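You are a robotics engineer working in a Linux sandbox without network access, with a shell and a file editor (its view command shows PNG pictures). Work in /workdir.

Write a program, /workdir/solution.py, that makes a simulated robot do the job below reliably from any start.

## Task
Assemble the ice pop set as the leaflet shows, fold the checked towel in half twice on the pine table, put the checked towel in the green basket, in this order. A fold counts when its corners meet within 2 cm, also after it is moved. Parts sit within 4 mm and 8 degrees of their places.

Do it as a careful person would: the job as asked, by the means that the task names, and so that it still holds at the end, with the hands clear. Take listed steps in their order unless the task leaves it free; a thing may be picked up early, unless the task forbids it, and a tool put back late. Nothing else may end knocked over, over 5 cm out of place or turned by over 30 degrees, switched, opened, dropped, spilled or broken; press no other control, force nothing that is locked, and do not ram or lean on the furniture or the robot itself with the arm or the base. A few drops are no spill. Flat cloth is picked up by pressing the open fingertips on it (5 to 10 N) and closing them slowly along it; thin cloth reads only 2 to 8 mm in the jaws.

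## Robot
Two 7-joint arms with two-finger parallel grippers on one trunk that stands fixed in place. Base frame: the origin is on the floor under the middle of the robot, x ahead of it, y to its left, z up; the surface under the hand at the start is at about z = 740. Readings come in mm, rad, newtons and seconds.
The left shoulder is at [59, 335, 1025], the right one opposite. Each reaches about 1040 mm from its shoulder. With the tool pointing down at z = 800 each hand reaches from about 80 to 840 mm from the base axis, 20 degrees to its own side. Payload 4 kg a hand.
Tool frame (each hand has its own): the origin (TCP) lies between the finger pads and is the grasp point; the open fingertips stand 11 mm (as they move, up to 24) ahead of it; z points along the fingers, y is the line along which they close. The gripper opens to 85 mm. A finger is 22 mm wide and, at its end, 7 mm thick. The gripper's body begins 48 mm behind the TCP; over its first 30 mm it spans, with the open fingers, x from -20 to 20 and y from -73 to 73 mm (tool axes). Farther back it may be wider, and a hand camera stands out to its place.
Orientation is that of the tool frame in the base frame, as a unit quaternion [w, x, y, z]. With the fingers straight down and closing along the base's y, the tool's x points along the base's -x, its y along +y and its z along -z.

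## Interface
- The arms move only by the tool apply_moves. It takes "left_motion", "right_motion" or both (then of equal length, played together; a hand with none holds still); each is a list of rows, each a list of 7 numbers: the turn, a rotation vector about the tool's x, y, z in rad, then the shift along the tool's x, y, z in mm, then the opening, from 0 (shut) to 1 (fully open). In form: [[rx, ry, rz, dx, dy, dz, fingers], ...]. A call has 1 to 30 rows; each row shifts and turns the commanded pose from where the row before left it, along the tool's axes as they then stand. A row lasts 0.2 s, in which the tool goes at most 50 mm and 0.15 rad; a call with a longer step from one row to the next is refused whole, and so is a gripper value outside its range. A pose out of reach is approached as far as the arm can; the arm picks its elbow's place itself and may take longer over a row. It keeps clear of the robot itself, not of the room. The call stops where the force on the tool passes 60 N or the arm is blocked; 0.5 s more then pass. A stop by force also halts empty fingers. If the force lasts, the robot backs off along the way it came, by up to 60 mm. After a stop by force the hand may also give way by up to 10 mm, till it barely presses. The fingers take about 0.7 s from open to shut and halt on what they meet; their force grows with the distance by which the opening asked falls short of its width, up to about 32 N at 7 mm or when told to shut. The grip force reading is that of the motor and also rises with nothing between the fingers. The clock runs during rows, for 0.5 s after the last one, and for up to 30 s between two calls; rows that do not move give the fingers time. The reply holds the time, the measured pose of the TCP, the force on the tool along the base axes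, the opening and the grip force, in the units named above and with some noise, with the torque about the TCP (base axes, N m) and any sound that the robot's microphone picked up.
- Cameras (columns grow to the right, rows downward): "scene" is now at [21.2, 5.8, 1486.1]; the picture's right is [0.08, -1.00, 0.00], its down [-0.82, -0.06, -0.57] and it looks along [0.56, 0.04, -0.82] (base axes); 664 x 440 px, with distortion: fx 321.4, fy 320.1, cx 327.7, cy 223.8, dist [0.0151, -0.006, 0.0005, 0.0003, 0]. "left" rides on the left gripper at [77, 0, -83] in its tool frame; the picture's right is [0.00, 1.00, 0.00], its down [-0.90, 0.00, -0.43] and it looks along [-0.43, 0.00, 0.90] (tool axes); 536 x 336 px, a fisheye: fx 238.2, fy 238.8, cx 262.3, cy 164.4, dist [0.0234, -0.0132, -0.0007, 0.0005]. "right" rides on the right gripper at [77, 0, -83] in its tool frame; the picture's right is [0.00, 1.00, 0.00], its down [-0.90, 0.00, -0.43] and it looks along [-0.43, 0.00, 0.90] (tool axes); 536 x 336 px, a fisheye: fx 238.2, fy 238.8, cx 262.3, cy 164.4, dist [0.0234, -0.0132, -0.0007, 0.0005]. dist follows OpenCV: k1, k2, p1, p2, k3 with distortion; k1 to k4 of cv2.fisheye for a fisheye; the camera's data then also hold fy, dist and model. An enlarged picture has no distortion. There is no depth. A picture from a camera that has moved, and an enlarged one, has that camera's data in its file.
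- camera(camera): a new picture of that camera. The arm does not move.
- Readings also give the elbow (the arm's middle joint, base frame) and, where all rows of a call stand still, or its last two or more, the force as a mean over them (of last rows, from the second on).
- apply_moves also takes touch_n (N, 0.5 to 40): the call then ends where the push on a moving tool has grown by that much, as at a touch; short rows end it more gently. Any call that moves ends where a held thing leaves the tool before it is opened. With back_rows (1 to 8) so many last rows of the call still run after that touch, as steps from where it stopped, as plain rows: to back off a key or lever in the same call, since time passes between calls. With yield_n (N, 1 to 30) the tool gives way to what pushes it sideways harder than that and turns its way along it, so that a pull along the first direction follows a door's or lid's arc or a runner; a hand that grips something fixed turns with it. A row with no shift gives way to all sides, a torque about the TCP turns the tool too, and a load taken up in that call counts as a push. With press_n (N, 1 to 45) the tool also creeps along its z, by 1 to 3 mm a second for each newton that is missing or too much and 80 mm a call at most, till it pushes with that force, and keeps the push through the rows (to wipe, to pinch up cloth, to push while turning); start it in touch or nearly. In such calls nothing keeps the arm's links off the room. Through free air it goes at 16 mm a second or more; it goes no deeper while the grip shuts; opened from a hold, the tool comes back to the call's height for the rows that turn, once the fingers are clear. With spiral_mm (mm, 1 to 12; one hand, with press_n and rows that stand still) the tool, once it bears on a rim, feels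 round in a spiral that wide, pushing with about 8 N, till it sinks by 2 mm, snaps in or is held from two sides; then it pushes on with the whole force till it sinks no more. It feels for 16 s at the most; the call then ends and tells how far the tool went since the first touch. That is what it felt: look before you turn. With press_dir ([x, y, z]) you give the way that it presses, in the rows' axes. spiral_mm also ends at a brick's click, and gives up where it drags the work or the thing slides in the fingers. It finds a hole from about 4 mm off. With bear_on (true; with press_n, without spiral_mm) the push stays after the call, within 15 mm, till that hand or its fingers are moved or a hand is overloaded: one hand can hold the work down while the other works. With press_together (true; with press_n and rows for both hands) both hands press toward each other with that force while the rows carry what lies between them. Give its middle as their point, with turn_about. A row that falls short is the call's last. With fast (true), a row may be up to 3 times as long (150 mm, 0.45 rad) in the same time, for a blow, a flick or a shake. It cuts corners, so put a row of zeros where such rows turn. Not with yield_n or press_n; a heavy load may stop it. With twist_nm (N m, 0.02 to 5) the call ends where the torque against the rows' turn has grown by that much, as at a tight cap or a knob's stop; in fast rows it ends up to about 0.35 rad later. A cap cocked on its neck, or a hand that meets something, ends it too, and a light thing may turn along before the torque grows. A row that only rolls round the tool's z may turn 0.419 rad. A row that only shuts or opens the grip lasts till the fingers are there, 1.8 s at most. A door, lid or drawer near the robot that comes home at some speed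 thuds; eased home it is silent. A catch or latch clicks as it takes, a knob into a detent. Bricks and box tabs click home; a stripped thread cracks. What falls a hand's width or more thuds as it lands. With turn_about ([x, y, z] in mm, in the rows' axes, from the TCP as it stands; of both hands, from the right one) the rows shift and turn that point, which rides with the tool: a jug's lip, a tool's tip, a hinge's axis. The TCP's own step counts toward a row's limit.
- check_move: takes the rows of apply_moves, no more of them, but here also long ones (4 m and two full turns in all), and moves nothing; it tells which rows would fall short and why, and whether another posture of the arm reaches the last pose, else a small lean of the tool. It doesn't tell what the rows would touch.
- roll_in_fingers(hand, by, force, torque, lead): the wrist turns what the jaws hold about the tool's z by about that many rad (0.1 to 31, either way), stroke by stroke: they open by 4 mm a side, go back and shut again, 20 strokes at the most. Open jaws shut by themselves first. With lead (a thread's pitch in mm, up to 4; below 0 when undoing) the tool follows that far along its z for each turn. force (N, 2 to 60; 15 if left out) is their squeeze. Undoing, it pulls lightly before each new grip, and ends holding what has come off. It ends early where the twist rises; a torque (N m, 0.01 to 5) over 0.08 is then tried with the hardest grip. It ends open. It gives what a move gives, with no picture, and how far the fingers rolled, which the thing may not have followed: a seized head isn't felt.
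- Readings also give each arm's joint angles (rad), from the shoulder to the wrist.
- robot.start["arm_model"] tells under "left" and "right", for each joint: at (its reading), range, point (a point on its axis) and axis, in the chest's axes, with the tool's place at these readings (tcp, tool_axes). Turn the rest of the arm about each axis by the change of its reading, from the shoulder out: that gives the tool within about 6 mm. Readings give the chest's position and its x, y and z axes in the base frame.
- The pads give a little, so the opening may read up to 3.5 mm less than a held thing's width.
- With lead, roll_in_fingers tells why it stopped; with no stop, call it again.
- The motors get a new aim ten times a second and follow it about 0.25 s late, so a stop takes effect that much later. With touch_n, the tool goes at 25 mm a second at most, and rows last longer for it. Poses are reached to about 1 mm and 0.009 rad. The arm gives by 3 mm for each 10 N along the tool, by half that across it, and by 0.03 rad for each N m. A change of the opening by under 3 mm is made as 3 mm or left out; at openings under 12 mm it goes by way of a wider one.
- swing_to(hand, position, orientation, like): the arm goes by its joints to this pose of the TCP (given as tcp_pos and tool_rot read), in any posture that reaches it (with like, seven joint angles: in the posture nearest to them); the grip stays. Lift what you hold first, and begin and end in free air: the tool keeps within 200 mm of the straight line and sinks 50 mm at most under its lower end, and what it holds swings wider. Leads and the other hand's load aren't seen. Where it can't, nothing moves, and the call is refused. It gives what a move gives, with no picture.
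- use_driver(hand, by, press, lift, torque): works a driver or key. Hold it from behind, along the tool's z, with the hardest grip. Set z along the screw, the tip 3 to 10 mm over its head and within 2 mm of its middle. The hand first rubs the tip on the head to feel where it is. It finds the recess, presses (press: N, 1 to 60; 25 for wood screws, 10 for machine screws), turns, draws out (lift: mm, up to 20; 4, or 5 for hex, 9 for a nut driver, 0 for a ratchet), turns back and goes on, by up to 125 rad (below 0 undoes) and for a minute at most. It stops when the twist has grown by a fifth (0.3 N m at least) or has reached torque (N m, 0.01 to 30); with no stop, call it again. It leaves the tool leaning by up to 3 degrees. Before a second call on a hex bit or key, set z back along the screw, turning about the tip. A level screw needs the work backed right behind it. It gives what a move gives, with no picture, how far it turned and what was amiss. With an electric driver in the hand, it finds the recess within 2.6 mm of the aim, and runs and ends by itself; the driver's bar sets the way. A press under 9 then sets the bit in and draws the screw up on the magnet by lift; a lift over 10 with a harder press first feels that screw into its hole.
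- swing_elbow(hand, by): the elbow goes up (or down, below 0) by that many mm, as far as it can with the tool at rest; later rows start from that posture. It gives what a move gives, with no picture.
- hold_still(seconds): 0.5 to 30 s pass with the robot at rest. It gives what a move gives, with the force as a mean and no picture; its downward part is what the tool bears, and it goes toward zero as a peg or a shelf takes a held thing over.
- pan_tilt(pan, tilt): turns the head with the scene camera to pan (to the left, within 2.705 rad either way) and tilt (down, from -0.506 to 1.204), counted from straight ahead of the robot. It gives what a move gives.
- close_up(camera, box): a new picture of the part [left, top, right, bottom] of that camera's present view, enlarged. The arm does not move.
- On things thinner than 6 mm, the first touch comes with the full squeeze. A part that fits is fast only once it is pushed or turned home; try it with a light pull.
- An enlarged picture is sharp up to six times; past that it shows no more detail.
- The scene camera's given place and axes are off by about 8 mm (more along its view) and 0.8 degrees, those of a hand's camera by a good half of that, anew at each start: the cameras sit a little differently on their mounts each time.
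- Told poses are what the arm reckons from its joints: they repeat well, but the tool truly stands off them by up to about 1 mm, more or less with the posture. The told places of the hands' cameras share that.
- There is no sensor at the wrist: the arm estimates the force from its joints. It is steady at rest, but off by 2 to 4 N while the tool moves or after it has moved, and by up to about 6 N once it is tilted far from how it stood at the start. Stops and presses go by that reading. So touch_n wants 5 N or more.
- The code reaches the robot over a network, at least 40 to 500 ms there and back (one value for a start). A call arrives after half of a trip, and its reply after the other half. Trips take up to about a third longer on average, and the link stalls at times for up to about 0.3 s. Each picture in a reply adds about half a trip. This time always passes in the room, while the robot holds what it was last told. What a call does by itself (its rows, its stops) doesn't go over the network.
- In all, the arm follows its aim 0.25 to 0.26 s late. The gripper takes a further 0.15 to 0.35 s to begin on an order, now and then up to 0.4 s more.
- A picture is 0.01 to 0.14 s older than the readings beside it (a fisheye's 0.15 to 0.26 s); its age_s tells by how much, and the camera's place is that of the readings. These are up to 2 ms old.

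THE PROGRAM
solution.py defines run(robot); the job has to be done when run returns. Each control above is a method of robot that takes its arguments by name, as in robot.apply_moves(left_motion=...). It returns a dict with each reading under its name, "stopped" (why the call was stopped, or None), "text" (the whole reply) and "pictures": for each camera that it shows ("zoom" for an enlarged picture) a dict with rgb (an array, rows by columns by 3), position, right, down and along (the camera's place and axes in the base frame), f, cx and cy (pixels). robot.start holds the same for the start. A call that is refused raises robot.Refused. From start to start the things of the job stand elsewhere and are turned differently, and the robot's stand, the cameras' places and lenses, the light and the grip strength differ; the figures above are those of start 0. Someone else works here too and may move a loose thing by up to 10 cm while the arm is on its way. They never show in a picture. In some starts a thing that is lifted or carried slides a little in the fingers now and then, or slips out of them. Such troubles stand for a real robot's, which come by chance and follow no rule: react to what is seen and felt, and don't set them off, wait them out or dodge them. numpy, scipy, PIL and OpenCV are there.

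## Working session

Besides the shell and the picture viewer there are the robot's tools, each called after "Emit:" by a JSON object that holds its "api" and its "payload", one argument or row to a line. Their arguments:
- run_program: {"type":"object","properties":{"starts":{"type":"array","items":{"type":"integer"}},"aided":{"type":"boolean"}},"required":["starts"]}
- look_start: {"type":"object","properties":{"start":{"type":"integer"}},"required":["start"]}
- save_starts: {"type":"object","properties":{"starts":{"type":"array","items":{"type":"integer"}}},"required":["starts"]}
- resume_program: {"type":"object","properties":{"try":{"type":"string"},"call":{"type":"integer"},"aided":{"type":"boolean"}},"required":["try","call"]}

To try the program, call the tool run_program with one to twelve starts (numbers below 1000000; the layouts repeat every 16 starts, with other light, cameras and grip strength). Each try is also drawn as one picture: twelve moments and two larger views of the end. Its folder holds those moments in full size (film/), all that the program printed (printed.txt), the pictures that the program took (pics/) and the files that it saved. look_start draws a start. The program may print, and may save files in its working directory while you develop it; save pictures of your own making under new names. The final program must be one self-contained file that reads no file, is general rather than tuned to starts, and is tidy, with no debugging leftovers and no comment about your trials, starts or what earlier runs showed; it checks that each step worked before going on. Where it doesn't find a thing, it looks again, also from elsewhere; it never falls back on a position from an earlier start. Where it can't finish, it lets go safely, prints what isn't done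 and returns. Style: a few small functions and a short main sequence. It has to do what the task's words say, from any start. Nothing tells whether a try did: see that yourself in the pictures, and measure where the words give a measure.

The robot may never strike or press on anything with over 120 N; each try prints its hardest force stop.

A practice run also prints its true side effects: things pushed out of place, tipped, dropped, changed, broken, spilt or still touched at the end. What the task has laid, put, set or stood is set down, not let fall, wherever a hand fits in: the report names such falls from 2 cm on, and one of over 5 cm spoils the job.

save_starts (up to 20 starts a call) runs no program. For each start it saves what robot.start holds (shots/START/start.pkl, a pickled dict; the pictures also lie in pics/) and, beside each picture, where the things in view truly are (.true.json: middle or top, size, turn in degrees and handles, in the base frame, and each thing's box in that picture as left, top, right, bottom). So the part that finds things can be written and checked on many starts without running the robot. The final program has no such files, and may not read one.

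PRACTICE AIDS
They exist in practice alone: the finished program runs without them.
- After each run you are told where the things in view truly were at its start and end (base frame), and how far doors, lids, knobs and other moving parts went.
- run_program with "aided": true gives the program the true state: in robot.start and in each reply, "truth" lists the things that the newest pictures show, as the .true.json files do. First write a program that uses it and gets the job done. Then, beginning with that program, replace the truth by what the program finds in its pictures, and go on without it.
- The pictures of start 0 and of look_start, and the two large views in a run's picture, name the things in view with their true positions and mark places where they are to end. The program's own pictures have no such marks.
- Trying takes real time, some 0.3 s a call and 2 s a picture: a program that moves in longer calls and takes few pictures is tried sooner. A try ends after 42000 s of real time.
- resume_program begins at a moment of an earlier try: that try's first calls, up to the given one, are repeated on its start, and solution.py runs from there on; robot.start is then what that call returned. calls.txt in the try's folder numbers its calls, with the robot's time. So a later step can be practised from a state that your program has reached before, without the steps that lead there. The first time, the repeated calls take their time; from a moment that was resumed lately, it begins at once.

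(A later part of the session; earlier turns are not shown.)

Emit:
{"api": "run_program", "payload": {
  "starts": [64,65,66,68,69,72,74,75,76,77,78,79],
  "aided": true
}}

```text
start 64: the program ran to its end; ended at 217 s after 148 calls; force stops 0; side effects: none; picture: runs/016_start64/film.png
truly, at the start (base frame, mm): ice pop rack middle [349.0, 328.0, 765.0], turned -87.0 degrees; ice pop mold middle [440.0, 379.0, 790.0], turned 166.0 degrees; red pop stick middle [599.0, 382.0, 784.0], turned -156.0 degrees; ice pop mold middle [541.0, 519.0, 781.0], turned 151.0 degrees; orange pop stick middle [619.0, 504.0, 784.0], turned -91.0 degrees; ice pop mold middle [565.0, 309.0, 790.0], turned -104.0 degrees; green pop stick middle [642.0, 214.0, 784.0], turned 94.0 degrees; ice pop mold middle [572.0, 192.0, 756.0], turned 174.0 degrees; purple pop stick middle [404.0, 508.0, 784.0], turned -136.0 degrees; small yellow funnel middle [485.0, 279.0, 776.0], turned -14.0 degrees; checked towel middle [419.0, -76.0, 741.0], its own corners [[246.0, 158.0, 741.0], [285.0, -331.0, 744.0], [591.0, -312.0, 741.0], [560.0, 180.0, 741.0]], 98% lying open; pine table top [660.0, 555.0, 740.0], turned 90.0 degrees; drying board middle [500.0, 370.0, 771.0], turned -90.0 degrees; white clothespin middle [430.0, 595.0, 748.0], turned -87.0 degrees; blue tub middle [555.0, 596.0, 762.0], turned -90.0 degrees; green clothespin middle [370.0, 595.0, 748.0], turned -95.0 degrees
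truly, at the end (base frame, mm): ice pop rack middle [349.0, 328.0, 765.0], turned -87.0 degrees; ice pop mold middle [440.0, 379.0, 790.0], turned 166.0 degrees; red pop stick middle [599.0, 382.0, 784.0], turned -156.0 degrees; ice pop mold middle [541.0, 519.0, 781.0], turned 151.0 degrees; orange pop stick middle [619.0, 504.0, 784.0], turned -91.0 degrees; ice pop mold middle [565.0, 309.0, 790.0], turned -104.0 degrees; green pop stick middle [642.0, 214.0, 784.0], turned 94.0 degrees; ice pop mold middle [608.0, 194.0, 756.0], turned 4.0 degrees; purple pop stick middle [404.0, 508.0, 784.0], turned -136.0 degrees; small yellow funnel middle [485.0, 279.0, 776.0], turned -14.0 degrees; checked towel middle [854.0, 40.0, 748.0], its own corners [[778.0, -75.0, 745.0], [770.0, -72.0, 753.0], [776.0, -85.0, 745.0], [773.0, -67.0, 746.0]], 26% lying open; pine table top [660.0, 555.0, 740.0], turned 90.0 degrees; towel basket top [847.0, 26.0, 744.0], turned -93.0 degrees; green clothespin middle [370.0, 595.0, 748.0], turned -95.0 degrees; white clothespin middle [430.0, 595.0, 748.0], turned -87.0 degrees; red clothespin middle [310.0, 595.0, 748.0], turned -84.0 degrees
Looking again: the towel hung over the edge

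start 65: the program ran to its end; ended at 282 s after 152 calls; force stops 0; side effects: none; picture: runs/016_start65/film.png
truly, at the start (base frame, mm): ice pop rack middle [307.0, 303.0, 765.0], turned -87.0 degrees; ice pop mold middle [440.0, 407.0, 780.0], turned -75.0 degrees; red pop stick middle [627.0, 205.0, 784.0], turned 101.0 degrees; ice pop mold middle [498.0, 361.0, 790.0], turned 28.0 degrees; orange pop stick middle [438.0, 292.0, 769.0], turned -46.0 degrees; ice pop mold middle [558.0, 265.0, 790.0], turned -58.0 degrees; green pop stick middle [640.0, 114.0, 784.0], turned 66.0 degrees; ice pop mold middle [378.0, 116.0, 780.0], turned 138.0 degrees; purple pop stick middle [600.0, 392.0, 784.0], turned 140.0 degrees; small yellow funnel middle [550.0, 136.0, 772.0], turned 109.0 degrees; checked towel middle [417.0, -188.0, 741.0], its own corners [[248.0, 49.0, 741.0], [278.0, -440.0, 744.0], [585.0, -427.0, 741.0], [563.0, 65.0, 741.0]], 98% lying open; pine table top [660.0, 455.0, 740.0], turned 90.0 degrees; towel basket top [812.0, -161.0, 744.0], turned -98.0 degrees; drying board middle [500.0, 270.0, 771.0], turned -90.0 degrees; blue tub middle [555.0, 495.0, 762.0], turned -90.0 degrees; white clothespin middle [430.0, 495.0, 748.0], turned -87.0 degrees
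truly, at the end (base frame, mm): ice pop rack middle [307.0, 303.0, 765.0], turned -87.0 degrees; ice pop mold middle [440.0, 407.0, 780.0], turned -75.0 degrees; red pop stick middle [627.0, 205.0, 784.0], turned 101.0 degrees; ice pop mold middle [498.0, 361.0, 790.0], turned 28.0 degrees; orange pop stick middle [438.0, 292.0, 769.0], turned -46.0 degrees; ice pop mold middle [558.0, 265.0, 790.0], turned -58.0 degrees; green pop stick middle [640.0, 114.0, 784.0], turned 66.0 degrees; ice pop mold middle [378.0, 116.0, 780.0], turned 138.0 degrees; purple pop stick middle [600.0, 392.0, 784.0], turned 140.0 degrees; small yellow funnel middle [550.0, 136.0, 772.0], turned 109.0 degrees; checked towel middle [814.0, -160.0, 748.0], its own corners [[727.0, -268.0, 745.0], [721.0, -263.0, 751.0], [725.0, -275.0, 745.0], [723.0, -261.0, 746.0]], 26% lying open; pine table top [660.0, 455.0, 740.0], turned 90.0 degrees; towel basket top [810.0, -170.0, 744.0], turned -98.0 degrees; green clothespin middle [370.0, 495.0, 748.0], turned -95.0 degrees; white clothespin middle [430.0, 495.0, 748.0], turned -87.0 degrees; red clothespin middle [310.0, 495.0, 748.0], turned -84.0 degrees
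Looking again: the towel hung over the edge

start 66: the program ran to its end; ended at 305 s after 196 calls; force stops 0; side effects: none; picture: runs/016_start66/film.png
truly, at the start (base frame, mm): ice pop rack middle [406.0, 126.0, 765.0], turned -92.0 degrees; ice pop mold middle [750.0, 244.0, 780.0], turned 81.0 degrees; red pop stick middle [552.0, 25.0, 784.0], turned -162.0 degrees; ice pop mold middle [781.0, 120.0, 780.0], turned -37.0 degrees; orange pop stick middle [730.0, 179.0, 784.0], turned 86.0 degrees; ice pop mold middle [572.0, 168.0, 790.0], turned -124.0 degrees; green pop stick middle [605.0, 90.0, 769.0], turned -130.0 degrees; ice pop mold middle [719.0, -17.0, 780.0], turned -30.0 degrees; purple pop stick middle [592.0, 237.0, 769.0], turned 82.0 degrees; small yellow funnel middle [501.0, 329.0, 766.0], turned -177.0 degrees; checked towel middle [524.0, -266.0, 741.0], its own corners [[373.0, -18.0, 741.0], [367.0, -508.0, 744.0], [674.0, -517.0, 741.0], [688.0, -24.0, 741.0]], 99% lying open; pine table top [760.0, 355.0, 740.0], turned 90.0 degrees; towel basket top [948.0, -230.0, 744.0], turned -115.0 degrees; drying board middle [600.0, 170.0, 771.0], turned -90.0 degrees; green clothespin middle [470.0, 395.0, 748.0], turned -95.0 degrees; white clothespin middle [530.0, 395.0, 748.0], turned -87.0 degrees
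truly, at the end (base frame, mm): ice pop rack middle [406.0, 126.0, 765.0], turned -92.0 degrees; ice pop mold middle [750.0, 244.0, 780.0], turned 81.0 degrees; red pop stick middle [552.0, 25.0, 784.0], turned -162.0 degrees; ice pop mold middle [781.0, 120.0, 780.0], turned -37.0 degrees; orange pop stick middle [730.0, 179.0, 784.0], turned 86.0 degrees; ice pop mold middle [572.0, 168.0, 790.0], turned -124.0 degrees; green pop stick middle [605.0, 90.0, 769.0], turned -130.0 degrees; ice pop mold middle [719.0, -17.0, 780.0], turned -30.0 degrees; purple pop stick middle [592.0, 237.0, 769.0], turned 82.0 degrees; small yellow funnel middle [501.0, 329.0, 766.0], turned -177.0 degrees; checked towel middle [488.0, -477.0, 744.0], its own corners [[403.0, -599.0, 733.0], [377.0, -491.0, 742.0], [407.0, -529.0, 744.0], [405.0, -596.0, 739.0]], 27% lying open; pine table top [760.0, 355.0, 740.0], turned 90.0 degrees; towel basket top [948.0, -230.0, 744.0], turned -115.0 degrees; red clothespin middle [410.0, 395.0, 748.0], turned -84.0 degrees; green clothespin middle [470.0, 395.0, 748.0], turned -95.0 degrees; white clothespin middle [530.0, 395.0, 748.0], turned -87.0 degrees
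Looking again: the hands were stopped (out of reach)
Looking again: the right hand was stopped (out of reach)
Looking again: the towel hung over the edge
Looking again: the towel's end is not flat in the fingers
Looking again: the towel has been moved
Looking again: the towel has been moved
Looking again: the towel hung over the edge
Looking again: the towel's end is not flat in the fingers
EXC

start 68: the program crashed; ended at 0 s after 0 calls; force stops 0; side effects: none; picture: runs/016_start68/film.png
truly, at the start (base frame, mm): ice pop rack middle [359.0, 257.0, 765.0], turned -74.0 degrees; ice pop mold middle [476.0, 132.0, 790.0], turned 108.0 degrees; red pop stick middle [622.0, 189.0, 798.0], turned -90.0 degrees; ice pop mold middle [545.0, 140.0, 790.0], turned -105.0 degrees; orange pop stick middle [622.0, 313.0, 798.0], turned -90.0 degrees; ice pop mold middle [459.0, 251.0, 790.0], turned 4.0 degrees; green pop stick middle [684.0, 250.0, 784.0], turned -167.0 degrees; ice pop mold middle [651.0, 34.0, 780.0], turned -34.0 degrees; purple pop stick middle [694.0, 158.0, 784.0], turned 6.0 degrees; small yellow funnel middle [489.0, 313.0, 776.0], turned -21.0 degrees; checked towel middle [489.0, -232.0, 741.0], its own corners [[343.0, 19.0, 741.0], [327.0, -471.0, 744.0], [634.0, -486.0, 741.0], [657.0, 7.0, 741.0]], 97% lying open; pine table top [710.0, 405.0, 740.0], turned 90.0 degrees; towel basket top [849.0, -189.0, 744.0], turned -69.0 degrees; blue tub middle [605.0, 445.0, 762.0], turned -90.0 degrees; drying board middle [550.0, 220.0, 771.0], turned -90.0 degrees; white clothespin middle [480.0, 445.0, 748.0], turned -87.0 degrees
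truly, at the end (base frame, mm): ice pop rack middle [359.0, 257.0, 765.0], turned -74.0 degrees; ice pop mold middle [476.0, 132.0, 790.0], turned 108.0 degrees; red pop stick middle [622.0, 189.0, 798.0], turned -90.0 degrees; ice pop mold middle [545.0, 140.0, 790.0], turned -105.0 degrees; orange pop stick middle [622.0, 313.0, 798.0], turned -90.0 degrees; ice pop mold middle [459.0, 251.0, 790.0], turned 4.0 degrees; green pop stick middle [684.0, 250.0, 784.0], turned -167.0 degrees; ice pop mold middle [651.0, 34.0, 780.0], turned -34.0 degrees; purple pop stick middle [694.0, 158.0, 784.0], turned 6.0 degrees; small yellow funnel middle [489.0, 313.0, 776.0], turned -21.0 degrees; checked towel middle [489.0, -232.0, 741.0], its own corners [[343.0, 19.0, 741.0], [327.0, -471.0, 744.0], [634.0, -486.0, 741.0], [657.0, 7.0, 741.0]], 97% lying open; pine table top [710.0, 405.0, 740.0], turned 90.0 degrees; towel basket top [849.0, -189.0, 744.0], turned -69.0 degrees; blue tub middle [605.0, 445.0, 762.0], turned -90.0 degrees; drying board middle [550.0, 220.0, 771.0], turned -90.0 degrees; white clothespin middle [480.0, 445.0, 748.0], turned -87.0 degrees
EXC
Traceback (most recent call last):
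  File "solution.py", line 1603, in run
    say('END',now())
              ~~~^^
  File "solution.py", line 1562, in now
    def now(): return RIG[0].state['time_s']
                      ^^^^^^^^^^^^
AttributeError: 'NoneType' object has no attribute 'state'

start 69: the program crashed; ended at 0 s after 0 calls; force stops 0; side effects: none; picture: runs/016_start69/film.png
truly, at the start (base frame, mm): ice pop rack middle [314.0, 304.0, 765.0], turned -96.0 degrees; ice pop mold middle [686.0, 149.0, 780.0], turned 141.0 degrees; red pop stick middle [547.0, 361.0, 769.0], turned -20.0 degrees; ice pop mold middle [677.0, 417.0, 780.0], turned 156.0 degrees; orange pop stick middle [432.0, 294.0, 769.0], turned -25.0 degrees; ice pop mold middle [446.0, 413.0, 780.0], turned -53.0 degrees; green pop stick middle [400.0, 118.0, 784.0], turned -79.0 degrees; ice pop mold middle [670.0, 266.0, 780.0], turned -139.0 degrees; purple pop stick middle [477.0, 220.0, 769.0], turned 120.0 degrees; small yellow funnel middle [473.0, 129.0, 771.0], turned 45.0 degrees; checked towel middle [426.0, -206.0, 741.0], its own corners [[262.0, 34.0, 741.0], [281.0, -456.0, 744.0], [588.0, -449.0, 741.0], [577.0, 44.0, 741.0]], 98% lying open; pine table top [660.0, 455.0, 740.0], turned 90.0 degrees; towel basket top [766.0, -121.0, 744.0], turned -94.0 degrees; drying board middle [500.0, 270.0, 771.0], turned -90.0 degrees; white clothespin middle [430.0, 495.0, 748.0], turned -87.0 degrees; green clothespin middle [370.0, 495.0, 748.0], turned -95.0 degrees
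truly, at the end (base frame, mm): ice pop rack middle [314.0, 304.0, 765.0], turned -96.0 degrees; ice pop mold middle [686.0, 149.0, 780.0], turned 141.0 degrees; red pop stick middle [547.0, 361.0, 769.0], turned -20.0 degrees; ice pop mold middle [677.0, 417.0, 780.0], turned 156.0 degrees; orange pop stick middle [432.0, 294.0, 769.0], turned -25.0 degrees; ice pop mold middle [446.0, 413.0, 780.0], turned -53.0 degrees; green pop stick middle [400.0, 118.0, 784.0], turned -79.0 degrees; ice pop mold middle [670.0, 266.0, 780.0], turned -139.0 degrees; purple pop stick middle [477.0, 220.0, 769.0], turned 120.0 degrees; small yellow funnel middle [473.0, 129.0, 771.0], turned 45.0 degrees; checked towel middle [426.0, -206.0, 741.0], its own corners [[262.0, 34.0, 741.0], [281.0, -456.0, 744.0], [588.0, -449.0, 741.0], [577.0, 44.0, 741.0]], 98% lying open; pine table top [660.0, 455.0, 740.0], turned 90.0 degrees; towel basket top [766.0, -121.0, 744.0], turned -94.0 degrees; drying board middle [500.0, 270.0, 771.0], turned -90.0 degrees; white clothespin middle [430.0, 495.0, 748.0], turned -87.0 degrees; green clothespin middle [370.0, 495.0, 748.0], turned -95.0 degrees
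EXC
Traceback (most recent call last):
  File "solution.py", line 1603, in run
    say('END',now())
              ~~~^^
  File "solution.py", line 1562, in now
    def now(): return RIG[0].state['time_s']
                      ^^^^^^^^^^^^
AttributeError: 'NoneType' object has no attribute 'state'

start 72: the program crashed; ended at 0 s after 0 calls; force stops 0; side effects: none; picture: runs/016_start72/film.png
truly, at the start (base frame, mm): ice pop rack middle [378.0, 357.0, 765.0], turned -85.0 degrees; ice pop mold middle [556.0, 310.0, 790.0], turned -139.0 degrees; red pop stick middle [602.0, 394.0, 769.0], turned -108.0 degrees; ice pop mold middle [476.0, 444.0, 790.0], turned -90.0 degrees; orange pop stick middle [628.0, 479.0, 769.0], turned -131.0 degrees; ice pop mold middle [616.0, 107.0, 757.0], turned -171.0 degrees; green pop stick middle [690.0, 337.0, 784.0], turned 155.0 degrees; ice pop mold middle [602.0, 210.0, 756.0], turned 180.0 degrees; purple pop stick middle [515.0, 216.0, 784.0], turned -177.0 degrees; small yellow funnel middle [481.0, 367.0, 776.0], turned 29.0 degrees; checked towel middle [478.0, -110.0, 741.0], its own corners [[332.0, 141.0, 741.0], [316.0, -349.0, 744.0], [623.0, -363.0, 741.0], [646.0, 129.0, 741.0]], 97% lying open; pine table top [710.0, 555.0, 740.0], turned 90.0 degrees; towel basket top [809.0, -70.0, 744.0], turned -84.0 degrees; drying board middle [550.0, 370.0, 771.0], turned -90.0 degrees; green clothespin middle [420.0, 595.0, 748.0], turned -95.0 degrees; white clothespin middle [480.0, 595.0, 748.0], turned -87.0 degrees
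truly, at the end (base frame, mm): ice pop rack middle [378.0, 357.0, 765.0], turned -85.0 degrees; ice pop mold middle [556.0, 310.0, 790.0], turned -139.0 degrees; red pop stick middle [602.0, 394.0, 769.0], turned -108.0 degrees; ice pop mold middle [476.0, 444.0, 790.0], turned -90.0 degrees; orange pop stick middle [628.0, 479.0, 769.0], turned -131.0 degrees; ice pop mold middle [616.0, 107.0, 757.0], turned -171.0 degrees; green pop stick middle [690.0, 337.0, 784.0], turned 155.0 degrees; ice pop mold middle [602.0, 210.0, 756.0], turned 180.0 degrees; purple pop stick middle [515.0, 216.0, 784.0], turned -177.0 degrees; small yellow funnel middle [481.0, 367.0, 776.0], turned 29.0 degrees; checked towel middle [478.0, -110.0, 741.0], its own corners [[332.0, 141.0, 741.0], [316.0, -349.0, 744.0], [623.0, -363.0, 741.0], [646.0, 129.0, 741.0]], 97% lying open; pine table top [710.0, 555.0, 740.0], turned 90.0 degrees; towel basket top [809.0, -70.0, 744.0], turned -84.0 degrees; drying board middle [550.0, 370.0, 771.0], turned -90.0 degrees; green clothespin middle [420.0, 595.0, 748.0], turned -95.0 degrees; white clothespin middle [480.0, 595.0, 748.0], turned -87.0 degrees
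EXC
Traceback (most recent call last):
  File "solution.py", line 1603, in run
    say('END',now())
              ~~~^^
  File "solution.py", line 1562, in now
    def now(): return RIG[0].state['time_s']
                      ^^^^^^^^^^^^
AttributeError: 'NoneType' object has no attribute 'state'

start 74: the program ran to its end; ended at 270 s after 150 calls; force stops 0; side effects: none; picture: runs/016_start74/film.png
truly, at the start (base frame, mm): ice pop rack middle [363.0, 212.0, 765.0], turned -85.0 degrees; ice pop mold middle [482.0, 318.0, 790.0], turned -55.0 degrees; red pop stick middle [651.0, 99.0, 784.0], turned -171.0 degrees; ice pop mold middle [613.0, 37.0, 780.0], turned -177.0 degrees; orange pop stick middle [668.0, 353.0, 784.0], turned 172.0 degrees; ice pop mold middle [531.0, 65.0, 780.0], turned 122.0 degrees; green pop stick middle [461.0, 90.0, 784.0], turned -20.0 degrees; ice pop mold middle [473.0, 259.0, 790.0], turned -159.0 degrees; purple pop stick middle [687.0, 185.0, 784.0], turned 173.0 degrees; small yellow funnel middle [572.0, 160.0, 776.0], turned 64.0 degrees; checked towel middle [475.0, -230.0, 741.0], its own corners [[341.0, 28.0, 741.0], [302.0, -461.0, 745.0], [608.0, -490.0, 741.0], [655.0, 1.0, 741.0]], 98% lying open; pine table top [710.0, 405.0, 740.0], turned 90.0 degrees; towel basket top [804.0, -199.0, 744.0], turned -85.0 degrees; drying board middle [550.0, 220.0, 771.0], turned -90.0 degrees; blue tub middle [605.0, 445.0, 762.0], turned -90.0 degrees; white clothespin middle [480.0, 445.0, 748.0], turned -87.0 degrees
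truly, at the end (base frame, mm): ice pop rack middle [363.0, 212.0, 765.0], turned -85.0 degrees; ice pop mold middle [482.0, 318.0, 790.0], turned -55.0 degrees; red pop stick middle [651.0, 99.0, 784.0], turned -171.0 degrees; ice pop mold middle [613.0, 37.0, 780.0], turned -177.0 degrees; orange pop stick middle [668.0, 353.0, 784.0], turned 172.0 degrees; ice pop mold middle [531.0, 65.0, 780.0], turned 122.0 degrees; green pop stick middle [461.0, 90.0, 784.0], turned -20.0 degrees; ice pop mold middle [473.0, 259.0, 790.0], turned -159.0 degrees; purple pop stick middle [687.0, 185.0, 784.0], turned 173.0 degrees; small yellow funnel middle [572.0, 160.0, 776.0], turned 64.0 degrees; checked towel middle [808.0, -191.0, 748.0], its own corners [[750.0, -320.0, 745.0], [743.0, -311.0, 753.0], [750.0, -323.0, 747.0], [748.0, -313.0, 746.0]], 26% lying open; pine table top [710.0, 405.0, 740.0], turned 90.0 degrees; towel basket top [804.0, -199.0, 744.0], turned -85.0 degrees; red clothespin middle [360.0, 445.0, 748.0], turned -84.0 degrees; green clothespin middle [420.0, 445.0, 748.0], turned -95.0 degrees; white clothespin middle [480.0, 445.0, 748.0], turned -87.0 degrees
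Looking again: the towel hung over the edge

start 75: the program ran to its end; ended at 209 s after 151 calls; force stops 0; side effects: none; picture: runs/016_start75/film.png
truly, at the start (base frame, mm): ice pop rack middle [276.0, 319.0, 765.0], turned -93.0 degrees; ice pop mold middle [463.0, 409.0, 790.0], turned -123.0 degrees; red pop stick middle [587.0, 152.0, 784.0], turned 134.0 degrees; ice pop mold middle [386.0, 354.0, 790.0], turned 23.0 degrees; orange pop stick middle [389.0, 417.0, 769.0], turned 170.0 degrees; ice pop mold middle [602.0, 317.0, 780.0], turned -52.0 degrees; green pop stick middle [547.0, 243.0, 759.0], turned 85.0 degrees; ice pop mold middle [466.0, 174.0, 780.0], turned -126.0 degrees; purple pop stick middle [565.0, 393.0, 784.0], turned -128.0 degrees; small yellow funnel middle [382.0, 258.0, 776.0], turned -90.0 degrees; checked towel middle [381.0, -118.0, 741.0], its own corners [[220.0, 124.0, 741.0], [234.0, -366.0, 745.0], [541.0, -363.0, 741.0], [534.0, 131.0, 741.0]], 98% lying open; pine table top [610.0, 505.0, 740.0], turned 90.0 degrees; towel basket top [709.0, -132.0, 744.0], turned -81.0 degrees; drying board middle [450.0, 320.0, 771.0], turned -90.0 degrees; blue tub middle [505.0, 545.0, 762.0], turned -90.0 degrees; white clothespin middle [380.0, 545.0, 748.0], turned -87.0 degrees
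truly, at the end (base frame, mm): ice pop rack middle [276.0, 319.0, 765.0], turned -93.0 degrees; ice pop mold middle [463.0, 409.0, 790.0], turned -123.0 degrees; red pop stick middle [587.0, 152.0, 784.0], turned 134.0 degrees; ice pop mold middle [386.0, 354.0, 790.0], turned 23.0 degrees; orange pop stick middle [389.0, 417.0, 769.0], turned 170.0 degrees; ice pop mold middle [602.0, 317.0, 780.0], turned -52.0 degrees; green pop stick middle [547.0, 243.0, 759.0], turned 85.0 degrees; ice pop mold middle [466.0, 174.0, 780.0], turned -126.0 degrees; purple pop stick middle [565.0, 393.0, 784.0], turned -128.0 degrees; small yellow funnel middle [382.0, 258.0, 776.0], turned -90.0 degrees; checked towel middle [708.0, -131.0, 748.0], its own corners [[659.0, -259.0, 745.0], [654.0, -257.0, 756.0], [664.0, -270.0, 745.0], [655.0, -256.0, 746.0]], 26% lying open; pine table top [610.0, 505.0, 740.0], turned 90.0 degrees; towel basket top [710.0, -140.0, 744.0], turned -81.0 degrees; white clothespin middle [380.0, 545.0, 748.0], turned -87.0 degrees; green clothespin middle [320.0, 545.0, 748.0], turned -95.0 degrees; blue tub middle [505.0, 545.0, 762.0], turned -90.0 degrees
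Looking again: the towel hung over the edge

start 76: the program crashed; ended at 0 s after 0 calls; force stops 0; side effects: none; picture: runs/016_start76/film.png
truly, at the start (base frame, mm): ice pop rack middle [306.0, 298.0, 765.0], turned -88.0 degrees; ice pop mold middle [421.0, 338.0, 790.0], turned 21.0 degrees; red pop stick middle [572.0, 289.0, 798.0], turned -90.0 degrees; ice pop mold middle [489.0, 431.0, 790.0], turned 101.0 degrees; orange pop stick middle [498.0, 290.0, 769.0], turned -154.0 degrees; ice pop mold middle [550.0, 207.0, 790.0], turned -163.0 degrees; green pop stick middle [634.0, 385.0, 784.0], turned -127.0 degrees; ice pop mold middle [366.0, 400.0, 773.0], turned -75.0 degrees; purple pop stick middle [628.0, 254.0, 784.0], turned -78.0 degrees; small yellow funnel middle [396.0, 208.0, 772.0], turned 78.0 degrees; checked towel middle [421.0, -100.0, 741.0], its own corners [[259.0, 141.0, 741.0], [275.0, -349.0, 744.0], [582.0, -344.0, 741.0], [573.0, 149.0, 741.0]], 98% lying open; pine table top [660.0, 505.0, 740.0], turned 90.0 degrees; towel basket top [847.0, -78.0, 744.0], turned -114.0 degrees; drying board middle [500.0, 320.0, 771.0], turned -90.0 degrees; white clothespin middle [430.0, 545.0, 748.0], turned -87.0 degrees; green clothespin middle [370.0, 545.0, 748.0], turned -95.0 degrees
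truly, at the end (base frame, mm): ice pop rack middle [306.0, 298.0, 765.0], turned -88.0 degrees; ice pop mold middle [421.0, 338.0, 790.0], turned 21.0 degrees; red pop stick middle [572.0, 289.0, 798.0], turned -90.0 degrees; ice pop mold middle [489.0, 431.0, 790.0], turned 101.0 degrees; orange pop stick middle [498.0, 290.0, 769.0], turned -154.0 degrees; ice pop mold middle [550.0, 207.0, 790.0], turned -163.0 degrees; green pop stick middle [634.0, 385.0, 784.0], turned -127.0 degrees; ice pop mold middle [366.0, 400.0, 773.0], turned -75.0 degrees; purple pop stick middle [628.0, 254.0, 784.0], turned -78.0 degrees; small yellow funnel middle [396.0, 208.0, 772.0], turned 78.0 degrees; checked towel middle [421.0, -100.0, 741.0], its own corners [[259.0, 141.0, 741.0], [275.0, -349.0, 744.0], [582.0, -344.0, 741.0], [573.0, 149.0, 741.0]], 98% lying open; pine table top [660.0, 505.0, 740.0], turned 90.0 degrees; towel basket top [847.0, -78.0, 744.0], turned -114.0 degrees; drying board middle [500.0, 320.0, 771.0], turned -90.0 degrees; white clothespin middle [430.0, 545.0, 748.0], turned -87.0 degrees; green clothespin middle [370.0, 545.0, 748.0], turned -95.0 degrees
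EXC
Traceback (most recent call last):
  File "solution.py", line 1603, in run
    say('END',now())
              ~~~^^
  File "solution.py", line 1562, in now
    def now(): return RIG[0].state['time_s']
                      ^^^^^^^^^^^^
AttributeError: 'NoneType' object has no attribute 'state'

start 77: the program ran to its end; ended at 114 s after 66 calls; force stops 0; side effects: none; picture: runs/016_start77/film.png
truly, at the start (base frame, mm): ice pop rack middle [319.0, 228.0, 765.0], turned 97.0 degrees; ice pop mold middle [636.0, 154.0, 780.0], turned -162.0 degrees; red pop stick middle [470.0, 138.0, 784.0], turned 71.0 degrees; ice pop mold middle [434.0, 212.0, 790.0], turned 114.0 degrees; orange pop stick middle [641.0, 259.0, 784.0], turned -93.0 degrees; ice pop mold middle [567.0, 417.0, 781.0], turned -3.0 degrees; green pop stick middle [418.0, 389.0, 759.0], turned 161.0 degrees; ice pop mold middle [415.0, 76.0, 757.0], turned 88.0 degrees; purple pop stick middle [612.0, 322.0, 784.0], turned 63.0 degrees; small yellow funnel middle [414.0, 286.0, 776.0], turned -45.0 degrees; checked towel middle [425.0, -176.0, 741.0], its own corners [[252.0, 57.0, 741.0], [291.0, -431.0, 744.0], [597.0, -412.0, 741.0], [566.0, 80.0, 741.0]], 98% lying open; pine table top [660.0, 455.0, 740.0], turned 90.0 degrees; towel basket top [801.0, -102.0, 744.0], turned -80.0 degrees; drying board middle [489.0, 265.0, 771.0], turned -91.0 degrees; white clothespin middle [430.0, 495.0, 748.0], turned -87.0 degrees; blue tub middle [555.0, 495.0, 762.0], turned -90.0 degrees
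truly, at the end (base frame, mm): ice pop rack middle [319.0, 228.0, 765.0], turned 97.0 degrees; ice pop mold middle [636.0, 154.0, 780.0], turned -162.0 degrees; red pop stick middle [470.0, 138.0, 784.0], turned 71.0 degrees; ice pop mold middle [434.0, 212.0, 790.0], turned 114.0 degrees; orange pop stick middle [641.0, 259.0, 784.0], turned -93.0 degrees; ice pop mold middle [567.0, 417.0, 781.0], turned -3.0 degrees; green pop stick middle [418.0, 389.0, 759.0], turned 161.0 degrees; ice pop mold middle [652.0, 82.0, 756.0], turned 4.0 degrees; purple pop stick middle [612.0, 322.0, 784.0], turned 63.0 degrees; small yellow funnel middle [414.0, 286.0, 776.0], turned -45.0 degrees; checked towel middle [443.0, -117.0, 749.0], its own corners [[427.0, 72.0, 741.0], [287.0, -329.0, 744.0], [579.0, -239.0, 741.0], [421.0, 51.0, 741.0]], 50% lying open; pine table top [660.0, 455.0, 740.0], turned 90.0 degrees; towel basket top [801.0, -102.0, 744.0], turned -80.0 degrees; green clothespin middle [370.0, 495.0, 748.0], turned -95.0 degrees; white clothespin middle [430.0, 495.0, 748.0], turned -87.0 degrees; red clothespin middle [310.0, 495.0, 748.0], turned -84.0 degrees
EXC

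start 78: the program ran to its end; ended at 237 s after 147 calls; force stops 0; side effects: none; picture: runs/016_start78/film.png
truly, at the start (base frame, mm): ice pop rack middle [382.0, 342.0, 765.0], turned -80.0 degrees; ice pop mold middle [495.0, 436.0, 790.0], turned 50.0 degrees; red pop stick middle [548.0, 308.0, 769.0], turned 157.0 degrees; ice pop mold middle [736.0, 290.0, 780.0], turned 147.0 degrees; orange pop stick middle [691.0, 430.0, 784.0], turned -84.0 degrees; ice pop mold middle [489.0, 345.0, 790.0], turned 76.0 degrees; green pop stick middle [679.0, 215.0, 784.0], turned 169.0 degrees; ice pop mold middle [540.0, 166.0, 780.0], turned -55.0 degrees; purple pop stick middle [616.0, 428.0, 798.0], turned -5.0 degrees; small yellow funnel middle [482.0, 258.0, 776.0], turned -90.0 degrees; checked towel middle [482.0, -157.0, 741.0], its own corners [[343.0, 98.0, 741.0], [314.0, -391.0, 744.0], [620.0, -414.0, 741.0], [657.0, 77.0, 741.0]], 98% lying open; pine table top [710.0, 505.0, 740.0], turned 90.0 degrees; towel basket top [779.0, -96.0, 744.0], turned -94.0 degrees; drying board middle [550.0, 320.0, 771.0], turned -90.0 degrees; green clothespin middle [420.0, 545.0, 748.0], turned -95.0 degrees; white clothespin middle [480.0, 545.0, 748.0], turned -87.0 degrees
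truly, at the end (base frame, mm): ice pop rack middle [382.0, 342.0, 765.0], turned -80.0 degrees; ice pop mold middle [495.0, 436.0, 790.0], turned 50.0 degrees; red pop stick middle [548.0, 308.0, 769.0], turned 157.0 degrees; ice pop mold middle [736.0, 290.0, 780.0], turned 147.0 degrees; orange pop stick middle [691.0, 430.0, 784.0], turned -84.0 degrees; ice pop mold middle [489.0, 345.0, 790.0], turned 76.0 degrees; green pop stick middle [679.0, 215.0, 784.0], turned 169.0 degrees; ice pop mold middle [540.0, 166.0, 780.0], turned -55.0 degrees; purple pop stick middle [616.0, 428.0, 798.0], turned -5.0 degrees; small yellow funnel middle [482.0, 258.0, 776.0], turned -90.0 degrees; checked towel middle [782.0, -93.0, 748.0], its own corners [[702.0, -205.0, 745.0], [695.0, -204.0, 752.0], [702.0, -214.0, 745.0], [699.0, -198.0, 746.0]], 27% lying open; pine table top [710.0, 505.0, 740.0], turned 90.0 degrees; towel basket top [778.0, -102.0, 744.0], turned -94.0 degrees; red clothespin middle [360.0, 545.0, 748.0], turned -84.0 degrees; green clothespin middle [420.0, 545.0, 748.0], turned -95.0 degrees; white clothespin middle [480.0, 545.0, 748.0], turned -87.0 degrees
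Looking again: the towel hung over the edge

start 79: the program ran to its end; ended at 254 s after 149 calls; force stops 0; side effects: none; picture: runs/016_start79/film.png
truly, at the start (base frame, mm): ice pop rack middle [414.0, 252.0, 765.0], turned -112.0 degrees; ice pop mold middle [690.0, 59.0, 780.0], turned 100.0 degrees; red pop stick middle [538.0, 172.0, 769.0], turned 100.0 degrees; ice pop mold middle [745.0, 178.0, 780.0], turned -146.0 degrees; orange pop stick middle [656.0, 140.0, 769.0], turned 176.0 degrees; ice pop mold middle [599.0, 159.0, 790.0], turned -134.0 degrees; green pop stick middle [586.0, 84.0, 784.0], turned -149.0 degrees; ice pop mold middle [467.0, 67.0, 780.0], turned -4.0 degrees; purple pop stick middle [736.0, 350.0, 784.0], turned 109.0 degrees; small yellow funnel middle [540.0, 291.0, 776.0], turned -47.0 degrees; checked towel middle [511.0, -223.0, 741.0], its own corners [[355.0, 22.0, 741.0], [359.0, -468.0, 744.0], [666.0, -470.0, 741.0], [669.0, 23.0, 741.0]], 96% lying open; pine table top [760.0, 405.0, 740.0], turned 90.0 degrees; towel basket top [930.0, -151.0, 744.0], turned -67.0 degrees; green clothespin middle [470.0, 445.0, 748.0], turned -95.0 degrees; red clothespin middle [410.0, 445.0, 748.0], turned -84.0 degrees; drying board middle [600.0, 220.0, 771.0], turned -90.0 degrees
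truly, at the end (base frame, mm): ice pop rack middle [414.0, 252.0, 765.0], turned -112.0 degrees; ice pop mold middle [690.0, 59.0, 780.0], turned 100.0 degrees; red pop stick middle [538.0, 172.0, 769.0], turned 100.0 degrees; ice pop mold middle [745.0, 178.0, 780.0], turned -146.0 degrees; orange pop stick middle [656.0, 140.0, 769.0], turned 176.0 degrees; ice pop mold middle [599.0, 159.0, 790.0], turned -134.0 degrees; green pop stick middle [586.0, 84.0, 784.0], turned -149.0 degrees; ice pop mold middle [467.0, 67.0, 780.0], turned -4.0 degrees; purple pop stick middle [736.0, 350.0, 784.0], turned 109.0 degrees; small yellow funnel middle [540.0, 291.0, 776.0], turned -47.0 degrees; checked towel middle [936.0, -152.0, 748.0], its own corners [[924.0, -293.0, 745.0], [908.0, -285.0, 753.0], [920.0, -295.0, 746.0], [917.0, -286.0, 746.0]], 27% lying open; pine table top [760.0, 405.0, 740.0], turned 90.0 degrees; towel basket top [930.0, -151.0, 744.0], turned -67.0 degrees; red clothespin middle [410.0, 445.0, 748.0], turned -84.0 degrees; green clothespin middle [470.0, 445.0, 748.0], turned -95.0 degrees; white clothespin middle [530.0, 445.0, 748.0], turned -87.0 degrees
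Looking again: the towel hung over the edge
```

```bash
cd /workdir; head -5 runs/016_start68/out.txt | cut -c1-200; for s in 64 66 77; do echo == $s; cut -c1-230 runs/016_start$s/out.txt | grep -v 'held thing' | sed 's/, /,/g' | head -70; done
```

```text
Traceback (most recent call last):
  File "solution.py", line 1601, in run
    try: job(robot)
         ~~~^^^^^^^
  File "solution.py", line 1641, in job
== 64
TAUT 462 GRIP 70 J
52 #14 calibrate 0.35
68 #15 find_edge -379
68 #17 see_towel 476x317 at 274,-320 yaw 3.7 GAPS [314,306,490,492,583,580] open 0.98 top 756
  moved 0.0 18239
  press [(56.7,[-3.3,1.0,7.4],np.float64(761.2)),(56.4,[-0.1,-0.3,4.6],np.float64(761.3))]
  press [(2.9,[-0.5,0.6,8.1],np.float64(765.8)),(2.3,[-0.2,-0.5,8.6],np.float64(765.5))]
103 #20 see_towel 497x165 at 408,-337 yaw 0.0 GAPS [4,7,496,497,499,494] open 0.5 top 757
103 #22 see_towel 498x165 at 408,-337 yaw 0.0 GAPS [4,7,496,497,499,494] open 0.5 top 757
  moved 0.0 9622
  press [(75.7,[0.6,0.5,9.8],np.float64(756.4))]
  press [(75.9,[0.9,2.3,8.2],np.float64(756.2))]
116 #25 see_towel 466x158 at 401,-370 yaw -2.5 GAPS [4,14,496,495,497,494] open 0.52 top 754
116 #25 bring_over_edge 164x100 at 406,-406 yaw -0.0
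  moved 0.0 9712
129 #27 take_end slant 10 w 2.3
153 #31 see_towel 245x159 at 406,-373 yaw -0.0 GAPS [8,16,10,18,11,9] open 0.27 top 769
153 #33 see_towel 245x159 at 406,-373 yaw -0.0 GAPS [8,16,10,18,11,9] open 0.27 top 769
153 #34 find_basket 314x214 at 738,-117 yaw -3.0
  moved 0.0 3855
  press [(76.4,[-1.1,-1.6,10.1],np.float64(757.9))]
  press [(67.1,[0.1,-2.4,13.9],np.float64(760.5))]
162 !! MISHAP in bring_over_edge the towel hung over the edge
168 #37 see_towel 249x158 at 404,-313 yaw -0.0 GAPS [8,15,9,18,11,8] open 0.27 top 769
168 #38 find_basket 314x214 at 738,-117 yaw -2.9
  moved 0.0 3977
  press [(74.4,[0.4,-1.3,9.0],np.float64(758.1))]
  press [(74.9,[1.6,1.9,7.4],np.float64(758.1))]
180 #41 see_towel 219x158 at 404,-373 yaw -0.0 GAPS [8,15,9,17,10,8] open 0.26 top 769
180 #41 bring_over_edge 161x100 at 404,-406 yaw -0.0
180 #42 find_basket 314x214 at 738,-117 yaw -3.0
  moved 0.0 4702
194 #44 take_end slant 15 w 3.9
201 #45 find_basket 314x214 at 738,-119 yaw -2.9
216 #48 see_towel 253x153 at 782,-82 yaw -3.3 GAPS [9,16,11,18,10,9] open 0.26 top 771
216 #49 find_basket 314x214 at 737,-122 yaw -2.9
END 216.1
== 66
TAUT 462 GRIP 70 ramp
  17.2 first_survey swing l [ 429.4  259.6 1099.8] F [1.9,-3.0,-1.9] w 85.2 0.0 q [ 0.1  0.  -0.2  1.7  0.2  1.2 -2.8] 
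71 #14 calibrate 0.20
87 #15 find_edge -576
87 #17 see_towel 476x315 at 359,-498 yaw -1.3 GAPS [315,307,490,493,582,580] open 0.99 top 756
  moved 0.0 18103
  press [(56.8,[0.2,0.7,8.0],np.float64(761.1)),(56.8,[-1.5,-0.4,7.6],np.float64(761.1))]
  press [(2.4,[0.2,-2.4,6.8],np.float64(765.4)),(3.2,[1.3,-0.3,7.1],np.float64(765.5))]
  122.4 fold_lengthwise apply l [578.  -53.4 931.8] F [1.7,-1.2,-0.7] w 30.4 0.1 q [ 0.6  1.3 -1.6  0.   1.4  2.  -2.2] left hand out of reach,approached as far as the arm can: row 7 (row 7: joint 4,6 at its end (1 is at the s
  122.4 fold_lengthwise apply r [ 577.9 -517.3  952.9] F [-0.7,-1.1,-0.7] w 30.0 0.0 q [-0.4  0.9 -0.3  0.9  0.3  1.7 -1.4] left hand out of reach,approached as far as the arm can: row 7 (row 7: joint 4,6 at its end (1 is at t
122 !! MISHAP in fold_lengthwise the hands were stopped (out of reach)
  124.1 let_go apply l [577.6 -53.6 942.7] F [0.5,-1.9,-0.8] w 30.4 0.0 q [ 0.6  1.3 -1.6  0.   1.4  2.  -2.2] left hand out of reach,approached as far as the arm can: row 1 (row 1: joint 4,6 at its end (1 is at the shoulder);
  130.5 see_towel swing l [ 379.1  559.6 1080.1] F [0.6,-1.8,-1.1] w 30.4 0.0 q [-0.6  0.2 -0.   1.5 -0.   1.4 -0.9] 
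133 #20 see_towel 495x164 at 418,-533 yaw -0.0 GAPS [5,8,495,494,498,491] open 0.5 top 756
133 #22 see_towel 494x164 at 418,-533 yaw -0.0 GAPS [5,8,495,494,498,491] open 0.5 top 756
  moved 0.0 10696
  press [(76.4,[-1.4,-0.2,10.4],np.float64(756.1))]
  press [(76.0,[3.5,1.7,7.1],np.float64(756.1))]
148 #25 see_towel 467x156 at 399,-568 yaw -2.5 GAPS [3,13,497,495,497,495] open 0.52 top 753
148 #25 bring_over_edge 164x100 at 404,-603 yaw -0.0
  moved 0.0 10368
162 #27 take_end slant 30 w 2.4
  174.9 fold_crosswise apply r [ 449.2 -448.5  936.1] F [2.7,0.3,-0.2] w 2.4 43.4 q [-3.1 -0.9 -1.6  2.1 -1.3  1.8  1.8] right hand out of reach,approached as far as the arm can: row 6 (row 6: joint 1 at its end (1 is at the sh
175 !! MISHAP in fold_crosswise the right hand was stopped (out of reach)
  175.9 let_go apply r [ 450.1 -446.8  929.7] F [3.3,2.1,0.8] w 2.4 43.8 q [-3.1 -1.  -1.5  2.1 -1.4  1.9  1.8] right hand out of reach,approached as far as the arm can: row 1 (row 1: joint 1 at its end (1 is at the shoulder); 
  188.1 see_towel swing r [ 430.2 -520.1  999.9] F [-0.3,0.2,-0.1] w 40.4 0.0 q [-0.5  0.3 -0.   1.7  0.   1.2 -1.1] 
188 #31 see_towel 245x158 at 388,-568 yaw -2.3 GAPS [5,18,96,73,77,91] open 0.27 top 779
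188 #33 see_towel 245x158 at 388,-568 yaw -2.1 GAPS [5,18,96,73,77,91] open 0.27 top 779
188 #34 find_basket 314x214 at 785,-324 yaw -26.1
  moved 0.025 3634
  press [(75.6,[-0.9,-0.7,11.7],np.float64(757.7))]
  press [(75.6,[2.7,-4.1,8.0],np.float64(757.5))]
198 !! MISHAP in bring_over_edge the towel hung over the edge
204 #37 see_towel 244x159 at 391,-509 yaw -1.7 GAPS [5,31,109,73,78,104] open 0.27 top 777
204 #38 find_basket 314x214 at 785,-324 yaw -26.1
  moved 0.0 3551
  press [(75.6,[-1.9,-0.7,11.5],np.float64(757.8))]
  press [(75.6,[1.4,0.9,9.0],np.float64(757.6))]
217 #41 see_towel 214x161 at 395,-568 yaw -2.0 GAPS [5,34,110,73,76,108] open 0.27 top 777
217 #41 bring_over_edge 160x86 at 394,-601 yaw -1.6
217 #42 find_basket 314x214 at 785,-324 yaw -26.1
  moved 0.0 3910
234 !! MISHAP in take_end the towel's end is not flat in the fingers
240 #46 see_towel 214x161 at 394,-568 yaw -2.2 GAPS [6,34,111,73,77,108] open 0.27 top 777
240 #47 find_basket 314x214 at 785,-324 yaw -26.0
  moved 0.057 3184
245 !! MISHAP in check_unmoved the towel has been moved
250 #50 see_towel 214x162 at 393,-567 yaw -2.6 GAPS [6,39,113,71,75,110] open 0.27 top 775
250 #51 find_basket 314x214 at 785,-324 yaw -26.1
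  moved 0.054 3335
254 !! MISHAP in check_unmoved the towel has been moved
259 #54 see_towel 214x162 at 393,-566 yaw -2.9 GAPS [6,42,114,70,74,110] open 0.27 top 776
259 #55 find_basket 314x214 at 785,-324 yaw -26.1
  moved 0.045 3364
  press [(76.0,[-1.9,-1.2,9.9],np.float64(758.5))]
  press [(76.4,[-0.5,-3.3,7.5],np.float64(757.9))]
268 !! MISHAP in bring_over_edge the towel hung over the edge
273 #58 see_towel 245x156 at 403,-539 yaw -0.0 GAPS [4,49,113,67,71,110] open 0.27 top 776
273 #59 find_basket 314x214 at 785,-324 yaw -26.1
  moved 0.013 3815
  press [(76.0,[-0.8,-1.4,8.9],np.float64(758.8))]
  press [(76.4,[-1.5,2.6,11.0],np.float64(757.9))]
287 #62 see_towel 208x161 at 403,-560 yaw -7.4 GAPS [5,48,110,67,69,108] open 0.27 top 775
287 #62 bring_over_edge 159x78 at 402,-596 yaw -5.9
287 #63 find_basket 314x214 at 785,-324 yaw -26.0
  moved 0.0 3784
303 !! MISHAP in take_end the towel's end is not flat in the fingers
Traceback (most recent call last):
  File "solution.py",line 1601,in run
    try: job(robot)
== 77
TAUT 462 GRIP 70 J
66 #14 calibrate 0.23
82 #15 find_edge -519
82 #17 see_towel 477x315 at 285,-462 yaw 3.7 GAPS [314,306,489,492,582,580] open 0.98 top 756
  moved 0.0 18922
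  press [(56.4,[-0.4,-0.1,2.2],np.float64(761.3)),(56.8,[-1.2,1.1,8.0],np.float64(759.5))]
  press [(12.5,[-1.2,0.7,4.5],np.float64(765.8)),(12.5,[0.3,-0.6,1.1],np.float64(764.5))]
113 #20 see_towel 392x161 at 284,-316 yaw -25.3 GAPS [21,305,424,330,346,402] open 0.5 top 789
Traceback (most recent call last):
  File "solution.py",line 1601,in run
    try: job(robot)
         ~~~^^^^^^^
  File "solution.py",line 1646,in job
    fold_twice(rig); stow(rig)
    ~~~~~~~~~~^^^^^
  File "solution.py",line 1519,in fold_twice
    handle_towel(rig,rig.edge,fold_lengthwise,FLAT,lambda points: sheet_of(points).measures(*STRIP))
    ~~~~~~~~~~~~^^^^^^^^^^^^^^^^^^^^^^^^^^^^^^^^^^^^^^^^^^^^^^^^^^^^^^^^^^^^^^^^^^^^^^^^^^^^^^^^^^^^^^^^
  File "solution.py",line 1505,in handle_towel
    raise Unfinished("the towel does not lie flat and even")
<run_path>.Unfinished: the towel does not lie flat and even

END 113.2
```

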